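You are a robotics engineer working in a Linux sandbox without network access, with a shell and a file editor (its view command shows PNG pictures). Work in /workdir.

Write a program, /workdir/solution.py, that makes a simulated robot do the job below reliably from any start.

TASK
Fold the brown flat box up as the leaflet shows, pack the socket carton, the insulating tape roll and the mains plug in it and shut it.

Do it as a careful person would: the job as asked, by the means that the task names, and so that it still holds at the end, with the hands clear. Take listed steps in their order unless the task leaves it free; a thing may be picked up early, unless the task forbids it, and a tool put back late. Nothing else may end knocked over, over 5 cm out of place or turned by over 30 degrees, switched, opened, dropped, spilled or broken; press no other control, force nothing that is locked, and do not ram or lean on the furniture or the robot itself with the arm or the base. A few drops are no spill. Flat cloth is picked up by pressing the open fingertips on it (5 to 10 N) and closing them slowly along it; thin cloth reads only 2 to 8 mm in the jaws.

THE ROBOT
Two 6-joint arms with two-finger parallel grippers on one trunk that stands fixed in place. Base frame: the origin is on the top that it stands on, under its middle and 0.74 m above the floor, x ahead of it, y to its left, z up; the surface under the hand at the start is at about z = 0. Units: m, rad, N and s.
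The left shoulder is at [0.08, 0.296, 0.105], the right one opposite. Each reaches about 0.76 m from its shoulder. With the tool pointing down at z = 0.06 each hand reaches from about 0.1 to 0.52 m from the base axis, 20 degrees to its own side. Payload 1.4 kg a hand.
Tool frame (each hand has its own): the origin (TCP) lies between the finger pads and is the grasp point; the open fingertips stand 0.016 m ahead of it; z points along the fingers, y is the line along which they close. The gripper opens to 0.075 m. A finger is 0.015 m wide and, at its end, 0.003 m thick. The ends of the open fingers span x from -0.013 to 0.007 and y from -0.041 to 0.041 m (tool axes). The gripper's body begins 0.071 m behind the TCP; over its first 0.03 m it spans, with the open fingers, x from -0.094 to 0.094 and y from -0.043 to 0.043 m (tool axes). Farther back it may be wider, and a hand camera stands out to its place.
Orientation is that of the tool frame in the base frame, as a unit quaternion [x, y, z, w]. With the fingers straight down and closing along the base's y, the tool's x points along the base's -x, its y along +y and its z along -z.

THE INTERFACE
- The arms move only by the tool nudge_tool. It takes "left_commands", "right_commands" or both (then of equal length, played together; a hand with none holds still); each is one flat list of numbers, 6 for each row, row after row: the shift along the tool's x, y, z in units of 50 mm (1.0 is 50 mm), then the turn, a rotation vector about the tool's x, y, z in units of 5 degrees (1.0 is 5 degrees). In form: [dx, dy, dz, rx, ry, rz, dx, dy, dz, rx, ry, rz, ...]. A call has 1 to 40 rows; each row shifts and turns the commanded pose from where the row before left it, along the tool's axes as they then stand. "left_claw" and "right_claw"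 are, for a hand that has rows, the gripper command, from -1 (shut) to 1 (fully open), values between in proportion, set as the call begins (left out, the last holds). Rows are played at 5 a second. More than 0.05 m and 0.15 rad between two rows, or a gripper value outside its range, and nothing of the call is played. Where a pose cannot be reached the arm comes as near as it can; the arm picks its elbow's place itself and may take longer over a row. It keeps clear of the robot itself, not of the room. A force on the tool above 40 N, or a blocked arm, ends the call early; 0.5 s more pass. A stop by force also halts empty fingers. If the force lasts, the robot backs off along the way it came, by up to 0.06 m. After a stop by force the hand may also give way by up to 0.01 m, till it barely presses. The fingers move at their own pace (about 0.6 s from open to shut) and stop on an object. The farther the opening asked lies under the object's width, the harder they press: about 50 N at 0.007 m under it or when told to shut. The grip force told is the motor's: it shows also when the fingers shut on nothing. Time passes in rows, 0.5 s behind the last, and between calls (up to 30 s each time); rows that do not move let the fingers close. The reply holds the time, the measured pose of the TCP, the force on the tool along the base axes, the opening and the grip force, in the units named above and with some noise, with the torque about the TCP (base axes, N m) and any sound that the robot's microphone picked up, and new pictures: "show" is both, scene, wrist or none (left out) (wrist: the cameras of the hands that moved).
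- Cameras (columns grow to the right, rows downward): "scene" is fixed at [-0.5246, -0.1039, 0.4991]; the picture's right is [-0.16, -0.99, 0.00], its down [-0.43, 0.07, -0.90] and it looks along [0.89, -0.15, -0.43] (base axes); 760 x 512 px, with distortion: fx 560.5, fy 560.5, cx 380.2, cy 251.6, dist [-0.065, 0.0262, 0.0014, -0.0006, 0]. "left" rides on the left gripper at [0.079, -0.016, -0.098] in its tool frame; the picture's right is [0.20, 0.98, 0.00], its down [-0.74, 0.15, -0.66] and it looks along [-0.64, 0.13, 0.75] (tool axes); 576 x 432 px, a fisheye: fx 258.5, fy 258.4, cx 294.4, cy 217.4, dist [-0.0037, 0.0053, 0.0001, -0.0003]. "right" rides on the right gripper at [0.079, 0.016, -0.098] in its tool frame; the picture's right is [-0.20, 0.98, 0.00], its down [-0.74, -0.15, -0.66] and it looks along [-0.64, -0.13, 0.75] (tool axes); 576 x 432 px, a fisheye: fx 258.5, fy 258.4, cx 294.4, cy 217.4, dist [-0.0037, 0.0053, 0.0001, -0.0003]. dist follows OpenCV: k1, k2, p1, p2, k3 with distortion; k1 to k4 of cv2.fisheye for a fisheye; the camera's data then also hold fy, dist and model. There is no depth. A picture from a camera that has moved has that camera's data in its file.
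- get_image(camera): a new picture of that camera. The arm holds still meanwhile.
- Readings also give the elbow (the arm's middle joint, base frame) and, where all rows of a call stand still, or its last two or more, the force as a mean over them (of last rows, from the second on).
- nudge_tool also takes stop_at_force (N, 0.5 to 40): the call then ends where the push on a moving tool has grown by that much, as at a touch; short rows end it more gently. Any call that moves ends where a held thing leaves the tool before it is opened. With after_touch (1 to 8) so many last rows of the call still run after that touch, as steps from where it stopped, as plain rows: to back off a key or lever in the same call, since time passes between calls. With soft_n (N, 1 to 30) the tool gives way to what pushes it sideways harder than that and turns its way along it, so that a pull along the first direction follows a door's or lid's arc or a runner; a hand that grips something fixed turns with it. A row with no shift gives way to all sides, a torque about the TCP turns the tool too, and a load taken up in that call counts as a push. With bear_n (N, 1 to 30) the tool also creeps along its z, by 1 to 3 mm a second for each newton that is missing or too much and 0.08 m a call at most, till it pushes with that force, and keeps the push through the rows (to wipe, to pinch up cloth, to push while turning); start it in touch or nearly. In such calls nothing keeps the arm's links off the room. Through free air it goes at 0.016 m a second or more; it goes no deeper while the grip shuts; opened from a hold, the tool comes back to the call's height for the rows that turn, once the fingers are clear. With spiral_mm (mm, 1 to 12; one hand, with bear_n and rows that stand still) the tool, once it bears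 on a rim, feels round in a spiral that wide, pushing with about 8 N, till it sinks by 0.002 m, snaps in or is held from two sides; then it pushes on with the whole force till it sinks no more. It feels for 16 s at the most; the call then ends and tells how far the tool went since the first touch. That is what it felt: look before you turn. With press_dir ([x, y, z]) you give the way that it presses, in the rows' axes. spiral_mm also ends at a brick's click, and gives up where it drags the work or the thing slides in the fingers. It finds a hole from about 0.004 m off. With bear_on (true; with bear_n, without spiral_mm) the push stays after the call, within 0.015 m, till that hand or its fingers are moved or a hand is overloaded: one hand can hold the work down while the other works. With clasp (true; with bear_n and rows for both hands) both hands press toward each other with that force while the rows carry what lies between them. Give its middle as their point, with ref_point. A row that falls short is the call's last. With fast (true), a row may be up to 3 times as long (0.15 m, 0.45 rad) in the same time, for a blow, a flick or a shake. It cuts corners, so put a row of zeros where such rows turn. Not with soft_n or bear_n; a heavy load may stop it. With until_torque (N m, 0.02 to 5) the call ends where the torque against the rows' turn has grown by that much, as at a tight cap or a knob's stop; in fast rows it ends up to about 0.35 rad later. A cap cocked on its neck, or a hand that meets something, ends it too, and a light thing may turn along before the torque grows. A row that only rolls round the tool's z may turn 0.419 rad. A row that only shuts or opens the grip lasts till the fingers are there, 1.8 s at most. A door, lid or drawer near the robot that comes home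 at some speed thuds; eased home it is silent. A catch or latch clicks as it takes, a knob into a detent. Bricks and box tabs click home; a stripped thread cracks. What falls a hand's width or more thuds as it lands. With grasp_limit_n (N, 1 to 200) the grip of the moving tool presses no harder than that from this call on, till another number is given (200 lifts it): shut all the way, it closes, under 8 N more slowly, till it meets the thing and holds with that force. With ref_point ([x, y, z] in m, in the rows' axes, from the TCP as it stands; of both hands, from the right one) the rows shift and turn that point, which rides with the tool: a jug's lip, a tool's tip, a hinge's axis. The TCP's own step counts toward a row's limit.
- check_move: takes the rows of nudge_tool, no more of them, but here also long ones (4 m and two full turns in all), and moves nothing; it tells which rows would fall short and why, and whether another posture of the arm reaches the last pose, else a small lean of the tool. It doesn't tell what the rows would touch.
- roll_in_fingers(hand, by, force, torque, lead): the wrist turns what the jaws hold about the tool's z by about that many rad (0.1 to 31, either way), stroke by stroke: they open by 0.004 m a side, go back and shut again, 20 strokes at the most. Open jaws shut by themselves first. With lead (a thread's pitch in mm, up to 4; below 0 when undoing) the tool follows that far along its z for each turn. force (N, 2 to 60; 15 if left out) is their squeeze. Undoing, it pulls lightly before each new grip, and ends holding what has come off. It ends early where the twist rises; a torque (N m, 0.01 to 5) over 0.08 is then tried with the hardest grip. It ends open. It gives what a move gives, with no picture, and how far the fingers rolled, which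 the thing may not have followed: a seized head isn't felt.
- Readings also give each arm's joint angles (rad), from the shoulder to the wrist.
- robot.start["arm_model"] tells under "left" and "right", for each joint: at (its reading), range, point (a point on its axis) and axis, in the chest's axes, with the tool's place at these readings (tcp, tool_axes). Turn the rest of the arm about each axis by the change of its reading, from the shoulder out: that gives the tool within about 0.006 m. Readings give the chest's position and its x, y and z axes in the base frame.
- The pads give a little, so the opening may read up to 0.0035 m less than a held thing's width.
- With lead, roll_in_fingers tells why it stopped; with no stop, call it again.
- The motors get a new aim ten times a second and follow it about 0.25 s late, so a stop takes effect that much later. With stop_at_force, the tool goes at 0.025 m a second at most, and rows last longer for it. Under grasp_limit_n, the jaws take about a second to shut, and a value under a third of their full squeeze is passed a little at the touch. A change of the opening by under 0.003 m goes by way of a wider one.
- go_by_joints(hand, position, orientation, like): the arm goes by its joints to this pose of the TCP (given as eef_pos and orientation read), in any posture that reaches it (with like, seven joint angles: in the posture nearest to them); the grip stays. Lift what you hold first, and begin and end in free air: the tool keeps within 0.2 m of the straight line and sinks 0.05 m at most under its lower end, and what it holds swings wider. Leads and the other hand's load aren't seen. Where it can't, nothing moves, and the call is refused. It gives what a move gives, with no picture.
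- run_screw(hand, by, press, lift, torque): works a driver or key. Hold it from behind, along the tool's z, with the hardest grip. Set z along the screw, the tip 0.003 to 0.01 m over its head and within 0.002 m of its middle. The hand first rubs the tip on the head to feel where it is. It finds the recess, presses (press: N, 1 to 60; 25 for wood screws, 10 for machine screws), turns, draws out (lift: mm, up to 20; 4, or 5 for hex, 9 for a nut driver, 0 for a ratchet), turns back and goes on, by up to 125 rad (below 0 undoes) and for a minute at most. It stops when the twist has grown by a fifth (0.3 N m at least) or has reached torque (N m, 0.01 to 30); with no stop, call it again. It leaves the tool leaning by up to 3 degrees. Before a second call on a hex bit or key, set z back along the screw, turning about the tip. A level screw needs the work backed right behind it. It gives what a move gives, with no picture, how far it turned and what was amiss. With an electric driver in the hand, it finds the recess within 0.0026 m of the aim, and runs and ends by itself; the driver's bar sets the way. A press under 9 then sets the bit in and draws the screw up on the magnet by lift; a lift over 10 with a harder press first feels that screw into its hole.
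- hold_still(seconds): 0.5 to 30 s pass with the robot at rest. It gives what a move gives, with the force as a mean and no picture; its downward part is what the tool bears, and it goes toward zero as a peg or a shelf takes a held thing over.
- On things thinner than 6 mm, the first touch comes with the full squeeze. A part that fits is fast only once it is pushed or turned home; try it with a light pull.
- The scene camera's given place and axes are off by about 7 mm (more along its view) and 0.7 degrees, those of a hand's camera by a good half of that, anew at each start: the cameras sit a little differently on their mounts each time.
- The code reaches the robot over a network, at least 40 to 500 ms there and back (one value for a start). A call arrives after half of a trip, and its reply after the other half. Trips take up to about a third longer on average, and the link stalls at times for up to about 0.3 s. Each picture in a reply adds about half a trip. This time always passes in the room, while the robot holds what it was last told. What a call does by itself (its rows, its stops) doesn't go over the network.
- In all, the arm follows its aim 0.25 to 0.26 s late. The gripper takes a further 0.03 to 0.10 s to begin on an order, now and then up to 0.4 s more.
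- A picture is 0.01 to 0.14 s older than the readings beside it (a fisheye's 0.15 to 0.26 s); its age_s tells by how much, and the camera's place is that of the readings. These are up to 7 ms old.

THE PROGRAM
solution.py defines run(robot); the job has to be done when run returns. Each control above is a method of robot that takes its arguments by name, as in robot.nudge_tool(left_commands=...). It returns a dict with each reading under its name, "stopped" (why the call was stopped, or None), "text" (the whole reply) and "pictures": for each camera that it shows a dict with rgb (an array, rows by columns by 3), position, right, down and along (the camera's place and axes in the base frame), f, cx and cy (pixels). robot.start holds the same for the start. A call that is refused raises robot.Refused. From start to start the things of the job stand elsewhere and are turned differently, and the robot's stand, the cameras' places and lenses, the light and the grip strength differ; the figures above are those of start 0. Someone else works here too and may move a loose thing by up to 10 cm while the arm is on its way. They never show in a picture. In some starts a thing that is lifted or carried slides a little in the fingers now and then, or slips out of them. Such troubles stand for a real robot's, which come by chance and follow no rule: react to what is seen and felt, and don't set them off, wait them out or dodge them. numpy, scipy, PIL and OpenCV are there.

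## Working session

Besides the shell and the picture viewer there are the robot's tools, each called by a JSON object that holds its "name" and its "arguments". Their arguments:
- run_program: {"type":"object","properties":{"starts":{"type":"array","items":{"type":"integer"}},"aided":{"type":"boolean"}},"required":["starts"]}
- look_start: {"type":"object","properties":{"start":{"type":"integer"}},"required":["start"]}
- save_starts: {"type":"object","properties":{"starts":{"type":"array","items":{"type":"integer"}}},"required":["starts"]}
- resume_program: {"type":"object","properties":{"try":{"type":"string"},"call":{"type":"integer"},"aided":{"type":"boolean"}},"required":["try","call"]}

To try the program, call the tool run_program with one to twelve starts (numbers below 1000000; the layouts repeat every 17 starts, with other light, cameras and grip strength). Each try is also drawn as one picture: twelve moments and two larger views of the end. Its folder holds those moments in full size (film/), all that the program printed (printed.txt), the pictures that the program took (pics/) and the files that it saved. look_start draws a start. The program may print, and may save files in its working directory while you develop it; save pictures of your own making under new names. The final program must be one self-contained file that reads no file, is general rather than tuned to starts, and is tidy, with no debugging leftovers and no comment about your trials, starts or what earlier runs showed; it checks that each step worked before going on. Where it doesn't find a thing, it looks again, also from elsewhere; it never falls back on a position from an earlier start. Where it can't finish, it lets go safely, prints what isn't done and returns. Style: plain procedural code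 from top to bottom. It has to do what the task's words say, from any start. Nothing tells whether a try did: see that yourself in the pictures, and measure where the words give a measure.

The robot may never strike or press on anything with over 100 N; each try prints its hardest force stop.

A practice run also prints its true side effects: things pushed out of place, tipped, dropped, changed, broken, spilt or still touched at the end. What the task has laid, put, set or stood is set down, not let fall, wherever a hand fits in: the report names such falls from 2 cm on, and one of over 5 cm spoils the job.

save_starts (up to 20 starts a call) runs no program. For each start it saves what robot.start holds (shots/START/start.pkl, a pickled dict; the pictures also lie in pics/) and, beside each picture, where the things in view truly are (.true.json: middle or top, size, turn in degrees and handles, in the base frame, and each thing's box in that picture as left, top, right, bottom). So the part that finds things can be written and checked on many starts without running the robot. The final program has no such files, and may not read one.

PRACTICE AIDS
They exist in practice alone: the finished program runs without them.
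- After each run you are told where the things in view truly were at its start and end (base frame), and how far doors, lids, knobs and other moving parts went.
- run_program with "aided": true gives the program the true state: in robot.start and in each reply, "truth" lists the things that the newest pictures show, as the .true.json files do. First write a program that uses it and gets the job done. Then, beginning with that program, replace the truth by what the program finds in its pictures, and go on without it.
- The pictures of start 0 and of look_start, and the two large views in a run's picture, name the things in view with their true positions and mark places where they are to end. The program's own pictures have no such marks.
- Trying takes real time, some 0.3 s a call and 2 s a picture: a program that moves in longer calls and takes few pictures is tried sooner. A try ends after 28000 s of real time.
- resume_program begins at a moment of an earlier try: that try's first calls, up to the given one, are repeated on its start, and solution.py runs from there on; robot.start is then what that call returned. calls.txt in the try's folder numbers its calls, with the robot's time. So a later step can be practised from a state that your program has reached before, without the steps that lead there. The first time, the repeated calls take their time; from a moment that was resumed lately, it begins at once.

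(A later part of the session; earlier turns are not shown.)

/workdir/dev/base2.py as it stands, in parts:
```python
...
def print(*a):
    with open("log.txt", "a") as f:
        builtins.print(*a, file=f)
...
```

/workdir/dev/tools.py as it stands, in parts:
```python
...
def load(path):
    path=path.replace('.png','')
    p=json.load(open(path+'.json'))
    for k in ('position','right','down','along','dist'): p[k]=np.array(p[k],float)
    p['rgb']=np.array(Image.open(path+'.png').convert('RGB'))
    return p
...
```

{"name": "run_program", "arguments": {"starts": [3], "aided": true}}

```text
start 3: the program ran to its end; ended at 56 s after 38 calls; force stops 0; side effects: none; picture: runs/014_start3/film.png
truly, at the start (base frame, m): brown flat box middle [0.225, 0.318, 0.002], turned 107.0 degrees; socket carton middle [0.234, 0.068, 0.013], turned -99.0 degrees; brown flat box inside top [0.223, 0.318, 0.003], turned 107.0 degrees; insulating tape roll middle [0.105, 0.489, 0.009], turned 98.0 degrees; mains plug middle [-0.012, 0.482, 0.01], turned 174.0 degrees; brown flat box inner wall middle [0.354, 0.359, 0.002], turned to -0.0 degrees (shut 90.0, open 0.0); brown flat box left front ear middle [0.342, 0.236, 0.002], turned to -0.0 degrees (shut 90.0, open 0.0); brown flat box wall top middle [0.33, 0.351, 0.002], turned to -0.0 degrees (shut 90.0, open 0.0); brown flat box front wall middle [0.305, 0.344, 0.002], turned to -0.0 degrees (shut 90.0, open 0.0); brown flat box left side middle [0.259, 0.209, 0.002], turned to 0.0 degrees (shut 90.0, open 0.0); brown flat box right front ear middle [0.273, 0.453, 0.002], turned to -0.0 degrees (shut 90.0, open 0.0); brown flat box right side middle [0.19, 0.427, 0.002], turned to 0.0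 degrees (shut 90.0, open 0.0); brown flat box left back ear middle [0.179, 0.184, 0.002], turned to 0.0 degrees (shut 90.0, open 0.0); brown flat box back wall middle [0.144, 0.293, 0.002], turned to -0.0 degrees (shut 90.0, open 0.0); brown flat box left lid wing middle [0.098, 0.17, 0.002], turned to 0.0 degrees (shut 90.0, open 0.0); brown flat box lid middle [0.069, 0.269, 0.002], turned to -0.0 degrees (shut 90.0, open 0.0)
truly, at the end (base frame, m): brown flat box middle [0.218, 0.223, 0.002], turned 103.0 degrees; socket carton middle [0.235, 0.055, 0.013], turned -86.0 degrees; insulating tape roll middle [0.105, 0.489, 0.009], turned 98.0 degrees; mains plug middle [-0.012, 0.482, 0.01], turned 174.0 degrees; brown flat box back wall middle [0.136, 0.203, 0.002], turned to 0.0 degrees (shut 90.0, open 0.0); brown flat box right side middle [0.192, 0.334, 0.002], turned to 0.2 degrees (shut 90.0, open 0.0); brown flat box front wall middle [0.3, 0.242, 0.002], turned to 0.0 degrees (shut 90.0, open 0.0); brown flat box lid middle [0.059, 0.185, 0.002], turned to 0.0 degrees (shut 90.0, open 0.0); brown flat box left side middle [0.244, 0.111, 0.002], turned to 0.2 degrees (shut 90.0, open 0.0); brown flat box left back ear middle [0.163, 0.092, 0.002], turned to 0.1 degrees (shut 90.0, open 0.0); brown flat box wall top middle [0.325, 0.248, 0.002], turned to 0.0 degrees (shut 90.0, open 0.0); brown flat box right lid wing middle [0.033, 0.285, 0.002], turned to 0.1 degrees (shut 90.0, open 0.0); brown flat box right front ear middle [0.276, 0.353, 0.002], turned to 0.0 degrees (shut 90.0, open 0.0); brown flat box left lid wing middle [0.08, 0.084, 0.002], turned to 0.0 degrees (shut 90.0, open 0.0); brown flat box left front ear middle [0.329, 0.131, 0.002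], turned to 0.0 degrees (shut 90.0, open 0.0); brown flat box inner wall middle [0.35, 0.254, 0.002], turned to -0.0 degrees (shut 90.0, open 0.0)
truly, parts that move: brown flat box inner wall turns from 90 (shut) to 0 (open) degrees: -0 at the start, -0 to -0 on the way, -0 at the end; brown flat box left front ear turns from 90 (shut) to 0 (open) degrees: -0 at the start, -0 to -0 on the way, 0 at the end; brown flat box wall top turns from 90 (shut) to 0 (open) degrees: -0 at the start, -0 to -0 on the way, 0 at the end; brown flat box front wall turns from 90 (shut) to 0 (open) degrees: -0 at the start, -0 to 0.2 on the way, 0 at the end; brown flat box left side turns from 90 (shut) to 0 (open) degrees: 0 at the start, 0 to 0.2 on the way, 0.2 at the end; brown flat box right front ear turns from 90 (shut) to 0 (open) degrees: -0 at the start, -0 to -0 on the way, 0 at the end; brown flat box right side turns from 90 (shut) to 0 (open) degrees: 0 at the start, 0 to 0.2 on the way, 0.2 at the end; brown flat box left back ear turns from 90 (shut) to 0 (open) degrees: 0 at the start, 0 to 0.2 on the way, 0.1 at the end
```

```bash
cd /workdir; cat $(bash dev/last)/log.txt
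```

```text
jump 1.5 [-5. -3.  4. -2. -9. -3.]
dn l[149 40 1.9] F[0 2 2] |  ([0.225, 0.318, 0.002], 107.0, 0) 
130 l[136 39 1.9] F[3 -1 3] |  ([0.226, 0.312, 0.002], 107.0, 0) 
110 l[124 37 1.8] F[3 -2 1] |  ([0.23, 0.3, 0.002], 107.0, 0) 
90 l[124 37 1.8] F[2 -0 2] |   
70 l[124 37 1.8] F[3 -1 2] |   
50 l[123 38 1.8] F[2 -1 1] |   
30 l[123 38 1.8] F[2 -1 2] |   
10 l[123 38 1.8] F[3 -1 2] |   
-10 l[123 38 1.8] F[2 -1 2] |   
jump 1.4 [-1.  6.  2. -3. -2. -2.]
press 3 l[1 32 3.8] F[2 -0 7] |  ([0.23, 0.297, 0.002], 107.0, 0) 
(-40, 0, 0) l[-30 33 5.3] F[6 0 8] |  ([0.236, 0.272, 0.002], 107.0, 0) 
up l[-38 30 22.8] F[0 -1 -2] |  ([0.236, 0.271, 0.002], 107.0, 0) 
jump 0.9 [ 2. -6.  4.  6. -7.  3.]
press 6 l[2 31 4.1] F[2 1 10] |   
(-50, 0, 0) l[-32 35 6.1] F[7 0 12] |  ([0.242, 0.241, 0.002], 106.0, 0) 
up l[-46 31 22.3] F[0 -1 -5] |  ([0.242, 0.24, 0.002], 106.0, 0) 
jump 1.0 [ -6.  -6.   5.   4. -12.  -6.]
press 3 l[0 29 4.4] F[-1 -2 10] |   
(0, 40, 0) l[-6 57 5.0] F[-1 -4 6] |  ([0.221, 0.228, 0.002], 106.0, 0) 
up l[2 70 22.8] F[0 -0 -2] |   
jump 0.9 [-1.  3. -5. -4. -7. -3.]
press 3 l[1 29 4.9] F[-1 -1 6] |   
(0, -40, 20) l[1 9 5.0] F[-1 4 4] |  ([0.243, 0.237, 0.002], 108.0, 0) 
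up l[-2 -7 23.9] F[-1 -1 -2] |  ([0.244, 0.237, 0.002], 108.0, 0) 
jump 1.0 [ 0. -5.  6.  6.  5. -9.]
press 3 l[-0 30 3.8] F[-0 0 8] |   
(0, 40, -20) l[-8 58 5.0] F[-1 -4 6] |  ([0.219, 0.223, 0.002], 103.0, 0) 
up l[1 70 24.6] F[2 3 -2] |  ([0.218, 0.223, 0.002], 103.0, 0) 
```

```bash
cd /workdir; ls; ls dev runs; cat dev/base0.py dev/base1.py dev/base2.py
```

```text
dev
pics
runs
shots
solution.py
start0
v
dev:
base0.py
base1.py
base2.py
blank.npy
errfit.py
errfit2.py
exp.py
exp1.py
exp_lift.py
exp_views.py
kin.py
last
pnp.py
tools.py

runs:
003_start0
004_start2
005_start2
006_start2
007_start2
008_start2
009_start2
010_start2
011_start2
012_start2
012_start23
013_start3
014_start3
import time
import numpy as np
import cv2
from scipy.spatial.transform import Rotation as Rot

np.set_printoptions(precision=4, suppress=True, linewidth=200)

def unit(v):
    v = np.asarray(v, float)
    return v / np.linalg.norm(v)

def cam_axes(pic):
    return np.array([pic["right"], pic["down"], pic["along"]], float).T

def project(pic, pts):
    q = (np.atleast_2d(pts) - pic["position"]) @ cam_axes(pic)
    k = pic["dist"]
    if pic["model"] == "fisheye":
        r = np.hypot(q[:, 0], q[:, 1]) + 1e-12
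        t = np.arctan2(r, q[:, 2])
        s = t * (1 + k[0] * t**2 + k[1] * t**4 + k[2] * t**6 + k[3] * t**8) / r
        x, y = q[:, 0] * s, q[:, 1] * s
    else:
        z = np.maximum(q[:, 2], 1e-3)
        a, b = q[:, 0] / z, q[:, 1] / z
        r2 = np.minimum(a * a + b * b, 2.0)
        s = 1 + k[0] * r2 + k[1] * r2**2 + k[4] * r2**3
        x = a * s + 2 * k[2] * a * b + k[3] * (r2 + 2 * a * a)
        y = b * s + k[2] * (r2 + 2 * b * b) + 2 * k[3] * a * b
    return np.stack([pic["f"] * x + pic["cx"], pic["fy"] * y + pic["cy"]], 1)

def rays(pic, px):
    px = np.atleast_2d(np.asarray(px, float))
    k = np.asarray(pic["dist"], float)
    if pic["model"] == "fisheye":
        x, y = (px[:, 0] - pic["cx"]) / pic["f"], (px[:, 1] - pic["cy"]) / pic["fy"]
        d = np.hypot(x, y) + 1e-12
        t = d.copy()
        for _ in range(8):
            t = d / (1 + k[0] * t**2 + k[1] * t**4 + k[2] * t**6 + k[3] * t**8)
        q = np.stack([np.sin(t) * x / d, np.sin(t) * y / d, np.cos(t)], 1)
    else:
        K = np.array([[pic["f"], 0, pic["cx"]], [0, pic["fy"], pic["cy"]], [0, 0, 1]])
        q = cv2.undistortPoints(px[:, None], K, k)[:, 0]
        q = np.c_[q, np.ones(len(q))]
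        q /= np.linalg.norm(q, axis=1, keepdims=True)
    return q @ cam_axes(pic).T

def on_plane(pic, px, z=0.0):
    d = rays(pic, px)
    return pic["position"] + d * ((z - pic["position"][2]) / d[:, 2])[:, None]

HANDS = ("left", "right")
DOWN = np.diag([-1.0, 1, -1])

def turn(axis, deg):
    return Rot.from_rotvec(unit(axis) * np.radians(deg)).as_matrix()
EX, EY, EZ = np.eye(3)

def pose_of(r, h):
    return np.array(r[h + "_eef_pos"]), Rot.from_quat(r[h + "_orientation"]).as_matrix()

def frame(z, x):
    z = unit(z)
    x = unit(np.asarray(x, float) - z * (z @ x))
    return np.array([x, np.cross(z, x), z]).T

class S:
    pass

def setup(robot):
    S.robot = robot
    S.r = robot.start
    S.cmd = {h: pose_of(S.r, h) for h in HANDS}

def play(paths, claws={}, **kw):
    args = dict(kw)
    for h, path in paths.items():
        p, R = S.cmd[h]
        rows = []
        for q, Q in path:
            rows += list(R.T @ (q - p) / 0.05) + list(np.degrees(Rot.from_matrix(R.T @ Q).as_rotvec()) / 5)
            p, R = q, Q
        args[h + "_commands"] = [float(v) for v in rows]
        if h in claws:
            args[h + "_claw"] = float(np.clip(claws[h] / 0.0375 - 1, -1, 1))
    S.r = S.robot.nudge_tool(**args)
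    for h, path in paths.items():
        S.cmd[h] = path[-1] if not S.r["stopped"] else pose_of(S.r, h)
    if S.r["stopped"]:
        print("STOP", S.r["stopped"])
    keep(S.r)
    return S.r

def go(left=None, right=None, step=0.03, dturn=0.12, claws={}, **kw):
    goal = {h: g for h, g in (("left", left), ("right", right)) if g is not None}
    goal = {h: g if isinstance(g, list) else [g] for h, g in goal.items()}
    paths = {h: [] for h in goal}
    at = {h: S.cmd[h] for h in goal}
    for k in range(max(len(g) for g in goal.values())):
        n = 1
        seg = {}
        for h, g in goal.items():
            q, Q = g[min(k, len(g) - 1)]
            q = np.asarray(q, float)
            rv = Rot.from_matrix(at[h][1].T @ Q).as_rotvec()
            seg[h] = (q, Q, rv)
            n = max(n, int(np.ceil(np.linalg.norm(q - at[h][0]) / step - 1e-6)), int(np.ceil(np.linalg.norm(rv) / dturn)))
        for h, (q, Q, rv) in seg.items():
            p, R = at[h]
            paths[h] += [(p + (q - p) * i / n, R @ Rot.from_rotvec(rv * i / n).as_matrix()) for i in range(1, n + 1)]
            at[h] = (q, Q)
    n = len(next(iter(paths.values())))
    for i in range(0, n, 40):
        k2 = dict(kw)
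        if i + 40 < n:
            k2.pop("show", None)
        r = play({h: p[i:i + 40] for h, p in paths.items()}, claws if i == 0 else {}, **k2)
        if r["stopped"]:
            break
    return r

def tell(tag, hs=HANDS):
    r = S.r
    for h in hs:
        p, R = pose_of(r, h)
        print(tag, r["time"], h[0], np.round(p * 1000, 1), "err", np.round((p - S.cmd[h][0]) * 1000, 1), np.round(np.degrees(Rot.from_matrix(R @ S.cmd[h][1].T).as_rotvec()), 1), "F", r[h + "_ft_force"], "o", r[h + "_opening"])

import pickle
def keep(r, **more):
    d = {k: v for k, v in r.items() if k not in ("text",)}
    d["cmd"] = dict(S.cmd); d.update(more)
    with open("data.pkl", "ab") as f:
        pickle.dump(d, f)

TIP = np.array([0.001, 0, 0.016])
SHORT = {"left side": "Ls", "right side": "Rs", "left front ear": "Lf", "right front ear": "Rf", "left back ear": "Lb", "right back ear": "Rb",
         "front wall": "fw", "wall top": "wt", "inner wall": "iw", "back wall": "bw", "lid": "lid", "left lid wing": "Lw", "right lid wing": "Rw", "lid flap": "fl"}

def truth():
    return {t["name"]: t for t in S.r.get("truth", [])}

def true_box():
    b = truth()["brown flat box"]
    S.o = np.array([b["centre"][0], b["centre"][1], 0.0])
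    S.B = turn(EZ, b["yaw"])

def ang(tag=""):
    T = truth()
    b = T.get("brown flat box", {})
    print(tag, "t", S.r.get("time"), "|", " ".join("%s=%.0f" % (s, T["brown flat box " + n]["now"]) for n, s in SHORT.items() if "brown flat box " + n in T and abs(T["brown flat box " + n]["now"]) > 0.6), "| box", b.get("centre"), b.get("yaw"), b.get("tilt"), [v for k, v in S.r.items() if "sound" in k or "heard" in k] or "")

def at(p, R, tip=TIP):
    R = S.B @ R
    return S.o + S.B @ (np.asarray(p, float) / 1000) - R @ tip, R

def where(h, tip=TIP):
    p, R = pose_of(S.r, h)
    return np.round(S.B.T @ (p + R @ tip - S.o) * 1000, 1), np.round(S.B.T @ S.r[h + "_ft_force"], 1)

def wh(h, tip=TIP):
    p, f = where(h, tip)
    return " %s[%.0f %.0f %.1f] F[%.0f %.0f %.0f]" % (h[0], *p, *f)

def now(s):
    return truth()["brown flat box " + {v: k for k, v in SHORT.items()}[s]]["now"]

def ang(tag=""):
    T = truth()
    b = T.get("brown flat box", {})
    box = (b.get("centre"), b.get("yaw"), b.get("tilt"))
    print(tag, "|", " ".join("%s=%.0f" % (s, T["brown flat box " + n]["now"]) for n, s in SHORT.items() if "brown flat box " + n in T and abs(T["brown flat box " + n]["now"]) > 0.6), box if box != getattr(S, "lastbox", 0) else "", [v for k, v in S.r.items() if "sound" in k or "heard" in k] or "")
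    S.lastbox = box

import builtins
def print(*a):
    with open("log.txt", "a") as f:
        builtins.print(*a, file=f)
def cs(a): return np.cos(np.radians(a))
def sn(a): return np.sin(np.radians(a))
```

```bash
cd /workdir; cat dev/kin.py dev/exp_lift.py dev/exp.py dev/tools.py dev/last
```

```text
UPPER, FORE, KINK, WRIST, REACH, CRANK = 0.264, 0.2522, 0.2401, 0.074, 0.1663, 0.044
STIFF = np.array([80.0, 80, 80, 40, 10, 10])
LOW = np.array([-2.583, -1.535, 0.035, -1.535, 0.035, -2.059])
HIGH = np.array([3.019, 2.059, 3.054, 1.535, 3.106, 2.059])
SIDE = {"left": 1, "right": -1}

def rz(a):
    c, s = np.cos(a), np.sin(a)
    return np.array([[c, -s, 0], [s, c, 0], [0, 0, 1]])
def ry(a):
    c, s = np.cos(a), np.sin(a)
    return np.array([[c, 0, s], [0, 1, 0], [-s, 0, c]])
def rx(a):
    c, s = np.cos(a), np.sin(a)
    return np.array([[1, 0, 0], [0, c, -s], [0, s, c]])

def chain(h, q):
    m = -SIDE[h]
    R1 = rz(m * q[0])
    p1 = np.array([0.06, -0.3 * m, 0.105])
    p2 = p1 + R1[:, 0] * 0.02
    p3 = p2 + R1 @ ry(q[1])[:, 2] * UPPER
    p4 = p3 + R1 @ ry(q[1] + q[2] - KINK)[:, 2] * FORE
    R4 = R1 @ ry(q[1] + q[2] + q[3])
    p5 = p4 + R4[:, 2] * WRIST
    R6 = R4 @ rx(m * (q[4] - np.pi / 2)) @ rz(m * q[5])
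    pts = np.array([p1, p2, p3, p4, p5, p5])
    axes = np.array([[0, 0, m], R1[:, 1], R1[:, 1], R1[:, 1], m * R4[:, 0], m * R6[:, 2]])
    return p5 + R6 @ [CRANK, 0, REACH], R6, pts, axes

def solve(h, p, R):
    m = -SIDE[h]
    w = p - R @ [CRANK, 0, REACH] - [0.06, -0.3 * m, 0.105]
    yaw = np.arctan2(w[1], w[0])
    L = rz(-yaw) @ R
    pitch = np.arctan2(L[0, 2], L[2, 2]) % (2 * np.pi)
    side = -np.arcsin(np.clip(L[1, 2], -1, 1))
    roll = np.arctan2(L[1, 0], L[1, 1])
    a, b = np.hypot(w[0], w[1]) - 0.02 - WRIST * np.sin(pitch), w[2] - WRIST * np.cos(pitch)
    c = (a * a + b * b - UPPER**2 - FORE**2) / (2 * UPPER * FORE)
    bend = np.arccos(np.clip(c, -1, 1))
    lift = np.arctan2(a, b) - np.arctan2(FORE * np.sin(bend), UPPER + FORE * np.cos(bend))
    q = np.array([m * yaw, lift, bend + KINK, pitch - lift - bend - KINK, np.pi / 2 + m * side, m * roll])
    return q, min(np.min(q - LOW), np.min(HIGH - q), 0.97 - c)

def joints(r, h):
    return np.delete(np.array(r[h + "_joint angles"], float), 2)

def pushed(h, pose, force, tip=np.array([0, 0, 0.016])):
    q, _ = solve(h, *pose)
    p, R, pts, axes = chain(h, q)
    torque = np.cross(axes, p + R @ tip - pts) @ force
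    return chain(h, q + torque / STIFF)[:2]

def P(h, p, R, F, tip=TIP):
    return pushed(h, at(p, R, tip), S.B @ np.array(F, float), tip)

def run(robot):
    setup(robot); true_box()
    D = frame(-EZ, EY)
    RL = turn(EY, 25) @ D
    go(left=at([20, 0, 30], RL), right=at([-155, 0, 30], D), claws={"left": 0, "right": 0})
    go(left=[at([20, 0, 3], RL), P("left", [20, 0, 6], RL, [0, 0, -20])], step=0.008)
    RR, op, tip = turn(EY, -60) @ D, 0.03, TIP + [0, -0.015, 0]
    go(right=at([-152, 0, 25], RR, tip), claws={"right": op})
    go(right=at([-146, 0, -1], RR, tip), step=0.004); ang("dn" + wh("right", tip))
    go(right=at([-130, 0, 0], RR, tip), step=0.004); ang("dn" + wh("right", tip))
    for x, z in ((-120, 4), (-117, 18), (-113, 30), (-108, 38), (-104, 43), (-100, 47), (-96, 50), (-92, 52), (-88, 52)):
        go(right=at([x, 0, z], RR, tip), step=0.004); ang(str((x, z)) + wh("right", tip))
        if now("Ls") > 45: break
    go(right=at([-152, 0, 36], RR, tip), step=0.01, show="wrist"); ang("rel")
    for a in (60, 75, 90, 105, 120, 135, 150):
        if now("Ls") < 5: break
        RR = turn(EY, -50) @ D
        path = [at([-135, 0, 3], RR)] + [at([-91.5 - 30 * cs(b) - 3 * sn(b), 0, 3.5 + 33 * sn(b) - 4 * cs(b)], RR) for b in range(30, a + 1, 15)]
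        go(right=at([-150, 0, 3], RR), claws={"right": 0})
        go(right=path, step=0.008); ang("push %d" % a + wh("right"))
        go(right=path[::-1] + [at([-150, 0, 8], RR)], step=0.015); ang("rel")
        S.r = robot.hold_still(seconds=5); ang("wait")
        if a in (90, 120):
            go(right=path, step=0.008); ang("push again %d" % a + wh("right"))
            S.r = robot.hold_still(seconds=20); ang("held 20 s")
            go(right=path[::-1] + [at([-150, 0, 8], RR)], step=0.015); ang("rel")
    S.r = robot.hold_still(seconds=30); ang("wait")
    robot.get_image(camera="right")

def P(h, p, R, F, tip=TIP):
    return pushed(h, at(p, R, tip), S.B @ np.array(F, float), tip)

def jump(h, pose):
    t = S.r["time"]
    S.r = S.robot.go_by_joints(hand=h, position=[float(v) for v in pose[0]], orientation=[float(v) for v in Rot.from_matrix(pose[1]).as_quat()], like=[float(v) for v in np.insert(solve(h, *pose)[0], 2, 0)])
    S.cmd[h] = pose
    print("jump", round(S.r["time"] - t, 1), np.round((solve(h, *pose)[0] - joints(S.r, h)) * 1000))

def run(robot):
    setup(robot); true_box()
    D = frame(-EZ, EY)
    h = "left" if S.o[1] > 0 else "right"
    s = SIDE[h]
    if h == "left":
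        jump(h, at([150, 40, 25], D)); go(left=S.cmd[h], claws={h: 0})
        go(left=at([150, 40, 0], D), step=0.004); ang("dn" + wh(h))
        for x in (130, 110, 90, 70, 50, 30, 10, -10):
            go(left=at([x, 40, 0], D), step=0.004); ang(str(x) + wh(h))
        go(left=at([0, 40, 30], D), step=0.01)
    for F, dx, dy, rot in ((3, -s * 40, 0, 0), (6, -s * 50, 0, 0), (3, 0, 40, 0), (3, 0, -40, 20), (3, 0, 40, -20)):
        true_box()
        jump(h, at([0, 30, 25], D)); go(**{h: S.cmd[h]}, claws={h: 0.075})
        go(**{h: [at([0, 30, 5], D), P(h, [0, 30, 1], D, [0, 0, -F])]}, step=0.005); ang("press %d" % F + wh(h))
        go(**{h: P(h, [dx, dy + 30, 1], turn(EZ, rot) @ D, [0, 0, -F])}, step=0.004, dturn=0.03); ang(str((dx, dy, rot)) + wh(h))
        go(**{h: at([dx, dy + 30, 25], turn(EZ, rot) @ D)}); ang("up" + wh(h))
    robot.get_image(camera="scene")
import sys,json,pickle,glob,os
sys.path.insert(0,'/workdir/dev')
from base0 import *
from PIL import Image
def load(path):
    path=path.replace('.png','')
    p=json.load(open(path+'.json'))
    for k in ('position','right','down','along','dist'): p[k]=np.array(p[k],float)
    p['rgb']=np.array(Image.open(path+'.png').convert('RGB'))
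    return p
def rect(p,o,ex,ey,w,h,res):
    X,Y=np.meshgrid(np.arange(0,w,res),np.arange(0,h,res))
    P=np.array(o)+X.ravel()[:,None]*np.array(ex)+Y.ravel()[:,None]*np.array(ey)
    uv=project(p,P).astype(np.float32).reshape(*X.shape,2)
    return cv2.remap(p['rgb'],uv[...,0],uv[...,1],cv2.INTER_CUBIC)
def save(im,n='a'): Image.fromarray(im).save(f'/workdir/v/{n}.png')
def grid(im,x0,y0,res,step=0.01,lab=0.02,sx=1,sy=1):
    im=im.copy(); o=im.copy()
    h,w=im.shape[:2]
    for i in range(int(w*res/step)+1):
        u=int(round(i*step/res)); cv2.line(o,(u,0),(u,h),(255,0,0),1)
    for i in range(int(h*res/step)+1):
        u=int(round(i*step/res)); cv2.line(o,(0,u),(w,u),(255,0,0),1)
    im=cv2.addWeighted(im,0.75,o,0.25,0)
    for i in range(int(w*res/lab)+1):
        cv2.putText(im,'%d'%round((x0+sx*i*lab)*1000),(int(i*lab/res)+1,12),0,0.38,(255,255,0),1)
    for i in range(1,int(h*res/lab)+1):
        cv2.putText(im,'%d'%round((y0+sy*i*lab)*1000),(1,int(i*lab/res)-1),0,0.38,(255,255,0),1)
    return im
def gamma(im,g=0.5): return (255*(im/255.)**g).astype(np.uint8)
def truth_of(s):
    T={}
    for c in ['scene','left','right']:
        for t in json.load(open(f'/workdir/shots/{s}/pics/000_{c}.true.json'))['things']: T[t['name']]=t
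    return T
def start_of(s): return pickle.load(open(f'/workdir/shots/{s}/start.pkl','rb'))
def data(run=None):
    run=run or sorted(glob.glob('/workdir/runs/*'))[-1]
    if isinstance(run,int): run=glob.glob('/workdir/runs/%03d_*'%run)[0]
    out=[]
    with open(run+'/data.pkl','rb') as f:
        while True:
            try: out.append(pickle.load(f))
            except EOFError: return out
exec(open('/workdir/dev/kin.py').read())
def pose_of(r, h):
    return np.array(r[h + "_eef_pos"]), Rot.from_quat(r[h + "_orientation"]).as_matrix()
#!/bin/bash
ls -d /workdir/runs/* | tail -${1:-1} | head -1
```

```bash
cd /workdir; cat dev/pnp.py dev/errfit2.py dev/exp_views.py; ls runs/014_start3 runs/014_start3/*; python3 -c "
import json
t=json.load(open('shots/2/pics/000_scene.true.json'))
for x in t['things']: print(x)
print({k:v for k,v in t.items() if k!='things'})"
```

```text
import sys; sys.path.insert(0,'/workdir/dev')
from tools import *
from scipy.optimize import least_squares
HALF=[(0,-156),(34,-156),(34,-159.5),(68,-159.5),(68,-156),(87,-156),(89.5,-113.5),(89.5,-106.5),(91.5,-106.5),(91.5,-58.5),(94.5,-58.5),(94.5,-115.5),(125,-115.5),(135.5,-96),(135.5,-58.5),(137,-58.5),(137,58.5),(135.5,58.5),(135.5,93),(125,112),(94.5,112),(94.5,58.5),(91.5,58.5),(91.5,106.5),(87,106.5),(87,114),(100,122),(112,134),(124.5,155),(124.5,201),(87,214),(87,220),(83,220),(71,258),(0,258)]
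def outline(half): return np.array(list(half)+[(-x,y) for x,y in half[-2:0:-1]],float)/1000
def samples(O,gap=0.004):
    P=[];N=[];I=[]
    for i,(a,b) in enumerate(zip(O,np.roll(O,-1,0))):
        L=np.linalg.norm(b-a)
        if L<0.006: continue
        t=(b-a)/L
        for s in np.arange(0.003,L-0.002,gap):
            P.append([*(a+t*s),0.003]);N.append([t[1],-t[0],0]);I.append(i)
    return np.array(P),np.array(N),np.array(I)
def pick(im,uv): return cv2.remap(im,uv[...,0].astype(np.float32),uv[...,1].astype(np.float32),cv2.INTER_LINEAR)
def moved(pic,x):
    R=Rot.from_rotvec(x[3:]).as_matrix()
    return dict(pic,position=pic['position']+x[:3],right=R@pic['right'],down=R@pic['down'],along=R@pic['along'])
def match(pic,P,N,w):
    f=cv2.GaussianBlur(pic['rgb'].astype(np.float32),(0,0),0.7)
    uv=project(pic,P);t=project(pic,P+np.cross([0,0,1],N)*1e-4)-uv
    n=np.c_[t[:,1],-t[:,0]];n/=np.linalg.norm(n,axis=1,keepdims=True)
    sc=np.sum(n*(project(pic,P+N*1e-4)-uv),1)/1e-4;n*=np.sign(sc)[:,None]
    s=np.arange(-w-3,w+3.01,0.5)
    pr=pick(f,uv[:,None]+n[:,None]*s[None,:,None])
    br=(pr[...,0]-pr[...,1])/(pr[...,0]+pr[...,1]+10)
    g=(pr[:,5:-7,0]-pr[:,7:-5,0])
    ok=(br[:,:-12]>0.03)&(pr[:,:-12,0]>70)
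    gg=g*ok
    k=np.clip(np.argmax(gg,1),1,g.shape[1]-2);i=np.arange(len(P))
    d=s[6:-6][k]+0.25*(g[i,k-1]-g[i,k+1])/np.minimum(g[i,k-1]-2*g[i,k]+g[i,k+1],-1e-3)
    good=(gg[i,k]>8)&(br[i,k+12]<-0.06)&(abs(d)<w)&(np.hypot(uv[:,0]-288,uv[:,1]-216)<270)&(uv[:,1]>5)&(uv[:,1]<427)
    return good,uv+n*d[:,None],n,abs(sc)
def pnp(pic,P,N):
    x=np.zeros(6)
    for w in (40,25,12,6,3,2.5):
        good,m,n,sc=match(moved(pic,x),P,N,w)
        f=lambda x: np.r_[np.sum((project(moved(pic,x),P[good])-m[good])*n[good],1),x[:3]/0.02*w]
        o=least_squares(f,x,loss='cauchy',f_scale=w/6);x=o.x
    return x,good,o.fun[:-3],sc,m,n,o.jac
if __name__=='__main__':
    P0,N0,I=samples(outline(HALF))
    acc=[[] for _ in P0];out=[];ims=[]
    for run in ('runs/012_start2','runs/012_start23'):
        for r in data(run):
            if not r['pictures']: continue
            h,pic=list(r['pictures'].items())[0]
            b=[t for t in r['truth'] if t['name']=='brown flat box'] or [b];b=b[0]
            B=rz(np.radians(b['yaw']));o=np.r_[b['centre'][:2],0]
            P=P0@B.T+o;N=N0@B.T
            x,good,res,sc,m,n,J=pnp(pic,P,N)
            for i,e,s in zip(np.where(good)[0],res,sc[good]):
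                if s>700 and np.median(abs(res))<0.8: acc[i].append(-e/s*1000)
            out.append((run,h,joints(r,h),x,good.sum(),np.median(abs(res))))
            if len(out)%9==0:
                print(run[-7:],h,np.round(x[:3]*1000,1),np.round(np.degrees(x[3:]),1),good.sum(),round(np.median(abs(res)),2))
                im=pic['rgb'].copy()
                for u,g in zip(project(moved(pic,x),P),good): cv2.circle(im,tuple(np.round(u).astype(int)),1,(255,0,0) if g else (0,0,255),-1)
                ims.append(np.rot90(im,2))
    ims=ims[::3]
    save(np.vstack([np.hstack(ims[:3]),np.hstack(ims[3:6])]))
    n=len(HALF)
    for i in range(n-1):
        a=[acc[k] for k in np.where(I==i)[0]];b=[acc[k] for k in np.where(I==2*n-3-i)[0]][::-1]
        if a: print(HALF[i],HALF[i+1],np.round([np.median(u+v) if len(u+v)>4 else np.nan for u,v in zip(a,b)],1)[::max(1,len(a)//6)])
from pnp import *
np.set_printoptions(precision=2)
def grav(h,q):
    p,R,pts,ax=chain(h,q)
    ms=[(1.3,(pts[1]+pts[2])/2,1),(0.9,(pts[2]+pts[3])/2,2),(0.45,pts[4],3),(0.37,pts[4],4),(0.6,pts[4]+R[:,2]*0.07,5)]
    return sum(m*9.81*np.cross(ax,c-pts)@[0,0,-1]*(np.arange(6)<=k) for m,c,k in ms)
for run in sys.argv[1:]:
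  for h,V in pickle.load(open(run+'/views.pkl','rb')).items():
    if len(V)<10: continue
    def f(x,use):
        E=[]
        for v in V:
            g=grav(h,v['q'])
            d=x[:6]+use[0]*x[15:21]*g+use[1]*x[21:27]*np.sign(v['dq'])+use[2]*x[27:33]*np.tanh(g/0.03)+use[3]*x[33:39]*(v['q']-V[0]['q'])
            p,R=chain(h,v['q'])[:2];p1,R1=chain(h,v['q']+d)[:2]
            c=p1+R1@(R.T@(v['p0']-p)+x[6:9]);C=R1@Rot.from_rotvec(x[9:12]).as_matrix()@R.T@v['R0']
            W=rz(x[14]);ct=W@(v['p']-v['o'])+v['o']+[x[12],x[13],0];Ct=W@v['R']
            E.append(np.r_[(c+C[:,2]*0.14-ct-Ct[:,2]*0.14)*1000,np.degrees(Rot.from_matrix(C@Ct.T).as_rotvec())*3])
        return np.r_[np.ravel(E),x[:6]/0.1,x[6:9]/0.008,x[9:12]/0.015,x[12:14]/0.001,x[14]/0.01,x[15:]/0.1]
    for use in [(0,0,0,0),(1,0,0,0),(0,1,0,0),(0,0,1,0),(0,0,0,1),(1,1,1,0),(1,1,1,1)]:
        o=least_squares(f,np.zeros(39),args=(use,),max_nfev=4);E=o.fun[:6*len(V)].reshape(-1,6)
        print(run[-7:],h,len(V),use,E.std(0)/[1,1,1,3,3,3])
        if sum(use) in(0,3): print('   off',np.degrees(o.x[:6]),'cam',o.x[6:9]*1000,np.degrees(o.x[9:12]))
        if sum(use)>=3: print('   ',[np.degrees(o.x[15+6*i:21+6*i]) for i in range(4) if use[i]])

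def run(robot):
    setup(robot); true_box()
    rng = np.random.default_rng(1)
    D = frame(-EZ, EY)
    for h in HANDS:
        s = SIDE[h]
        o = "left" if h == "right" else "right"
        go(**{o: ([0.33, -s * 0.36, 0.1], DOWN)})
        n = 0
        while n < 36:
            p = [s * rng.uniform(-10, 150), rng.uniform(-130, 110), rng.uniform(25, 70 if n % 3 else 170)]
            R = turn(EZ, s * rng.uniform(-40, 40)) @ turn(EY, s * rng.uniform(-5, 60)) @ turn(EX, rng.uniform(-25, 15)) @ turn(EZ, -s * rng.uniform(-30, 130)) @ D
            P = at(p, R)
            q, m = solve(h, *P)
            cam = P[0] + P[1] @ [0.079, 0, -0.098]
            heel = P[0] + P[1] @ [-0.095, 0, -0.06]
            hit = S.B.T @ (cam - S.o + (P[1] @ [-0.64, 0, 0.75]) * 0.15)
            if m < 0.1 or cam[2] < 0.08 or heel[2] < 0.06 or abs(hit[0]) > 0.1 or cam[0] < 0.12:
                continue
            n += 1
            go(**{h: P}, claws={h: 0.075 if n == 1 and 0 else 0})
            go(**{h: P}, show="wrist")
        go(**{h: ([0.33, s * 0.36, 0.1], DOWN)})
runs/014_start3/calls.txt
runs/014_start3/data.pkl
runs/014_start3/film.png
runs/014_start3/log.txt
runs/014_start3/printed.txt
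runs/014_start3/solution.py

runs/014_start3:
calls.txt
data.pkl
film
film.png
log.txt
pics
printed.txt
solution.py

runs/014_start3/film:
00_0s.png
01_5s.png
02_10s.png
03_16s.png
04_23s.png
05_31s.png
06_31s.png
07_39s.png
08_46s.png
09_54s.png
10_55s.png
11_56s.png

runs/014_start3/pics:
000_left.json
000_left.png
000_right.json
000_right.png
000_scene.json
000_scene.png
046_scene.json
046_scene.png
{'name': 'brown flat box', 'centre': [0.275, -0.038, 0.002], 'size': [0.183, 0.123, 0.003], 'yaw': 93.0, 'tilt': 0, 'foot_top_z': [0.0, 0.003], 'box': [363, 247, 435, 324]}
{'name': 'socket carton', 'centre': [0.197, -0.431, 0.013], 'size': [0.056, 0.034, 0.026], 'yaw': -90.0, 'tilt': 0, 'foot_top_z': [0.0, 0.026], 'box': [350, 159, 364, 170]}
{'name': 'brown flat box inside', 'top': [0.273, -0.038, 0.003], 'size': [0.156, 0.086], 'yaw': 93.0}
{'name': 'insulating tape roll', 'centre': [0.09, 0.14, 0.009], 'size': [0.057, 0.057, 0.017], 'yaw': -172.0, 'tilt': 0, 'foot_top_z': [0.0, 0.017], 'box': [477, 295, 499, 317]}
{'name': 'mains plug', 'centre': [0.232, 0.222, 0.01], 'size': [0.051, 0.036, 0.02], 'yaw': 81.0, 'tilt': 0, 'foot_top_z': [0.0, 0.02], 'box': [453, 349, 469, 369]}
{'name': 'brown flat box left front ear', 'centre': [0.367, -0.147, 0.002], 'handles': [[0.389, -0.137, 0.002]], 'moves': 'turns', 'axis': [0.05, -1.0, 0.0], 'pivot': [0.339, -0.149, 0.002], 'now': -0.0, 'shut_open': [90.0, 0.0], 'box': [341, 258, 364, 280]}
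{'name': 'brown flat box left side', 'centre': [0.28, -0.152, 0.002], 'moves': 'turns', 'axis': [-1.0, -0.05, 0.0], 'pivot': [0.279, -0.129, 0.002], 'now': 0.0, 'shut_open': [90.0, 0.0], 'box': [356, 235, 399, 269]}
{'name': 'brown flat box right front ear', 'centre': [0.356, 0.081, 0.002], 'handles': [[0.378, 0.077, 0.002]], 'moves': 'turns', 'axis': [0.05, -1.0, 0.0], 'pivot': [0.327, 0.08, 0.002], 'now': -0.0, 'shut_open': [90.0, 0.0], 'box': [383, 325, 408, 346]}
{'name': 'brown flat box left back ear', 'centre': [0.197, -0.155, 0.002], 'handles': [[0.177, -0.147, 0.002]], 'moves': 'turns', 'axis': [-0.05, 1.0, 0.0], 'pivot': [0.222, -0.155, 0.002], 'now': 0.0, 'shut_open': [90.0, 0.0], 'box': [390, 229, 412, 247]}
{'name': 'brown flat box right side', 'centre': [0.269, 0.076, 0.002], 'moves': 'turns', 'axis': [1.0, 0.05, 0.0], 'pivot': [0.27, 0.054, 0.002], 'now': 0.0, 'shut_open': [90.0, 0.0], 'box': [400, 301, 444, 338]}
{'name': 'brown flat box wall top', 'centre': [0.385, -0.032, 0.002], 'moves': 'turns', 'axis': [0.05, -1.0, 0.0], 'pivot': [0.381, -0.032, 0.002], 'now': -0.0, 'shut_open': [90.0, 0.0], 'box': [349, 280, 384, 334]}
{'name': 'brown flat box inner wall', 'centre': [0.41, -0.031, 0.002], 'handles': [[0.424, -0.03, 0.002]], 'moves': 'turns', 'axis': [0.05, -1.0, 0.0], 'pivot': [0.388, -0.032, 0.002], 'now': -0.0, 'shut_open': [90.0, 0.0], 'box': [337, 280, 383, 341]}
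{'name': 'brown flat box front wall', 'centre': [0.359, -0.033, 0.002], 'moves': 'turns', 'axis': [0.05, -1.0, 0.0], 'pivot': [0.336, -0.035, 0.002], 'now': -0.0, 'shut_open': [90.0, 0.0], 'box': [350, 270, 399, 334]}
{'name': 'brown flat box right back ear', 'centre': [0.186, 0.072, 0.002], 'handles': [[0.167, 0.067, 0.002]], 'moves': 'turns', 'axis': [-0.05, 1.0, 0.0], 'pivot': [0.211, 0.074, 0.002], 'now': 0.0, 'shut_open': [90.0, 0.0], 'box': [435, 291, 456, 313]}
{'name': 'brown flat box left lid wing', 'centre': [0.114, -0.149, 0.002], 'handles': [[0.104, -0.162, 0.002]], 'moves': 'turns', 'axis': [-1.0, -0.05, 0.0], 'pivot': [0.116, -0.132, 0.002], 'now': 0.0, 'shut_open': [90.0, 0.0], 'box': [414, 213, 443, 239]}
{'name': 'brown flat box back wall', 'centre': [0.191, -0.042, 0.002], 'moves': 'turns', 'axis': [-0.05, 1.0, 0.0], 'pivot': [0.213, -0.041, 0.002], 'now': -0.0, 'shut_open': [90.0, 0.0], 'box': [400, 239, 449, 300]}
{'time_s': 0.0}
```

View /workdir/shots/30/pics/000_scene.png

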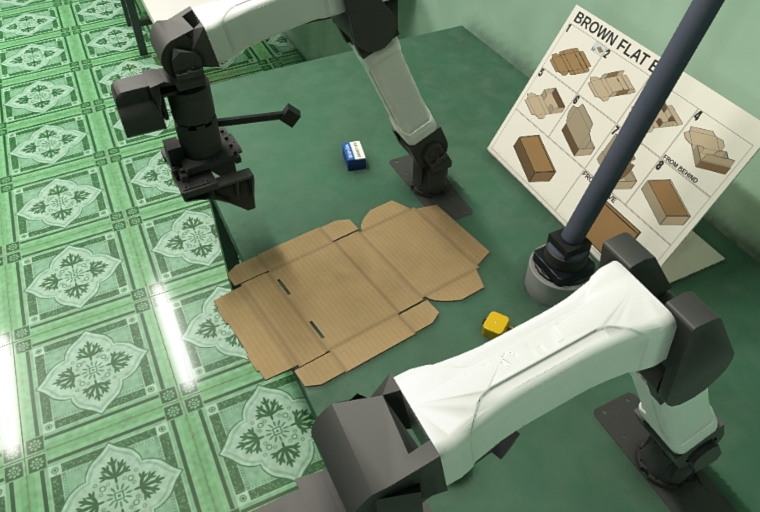

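```bash
cd /workdir; ls v
```

```text
a.png
b.png
scenes0.png
scenes1.png
scenes2.png
top.png
```

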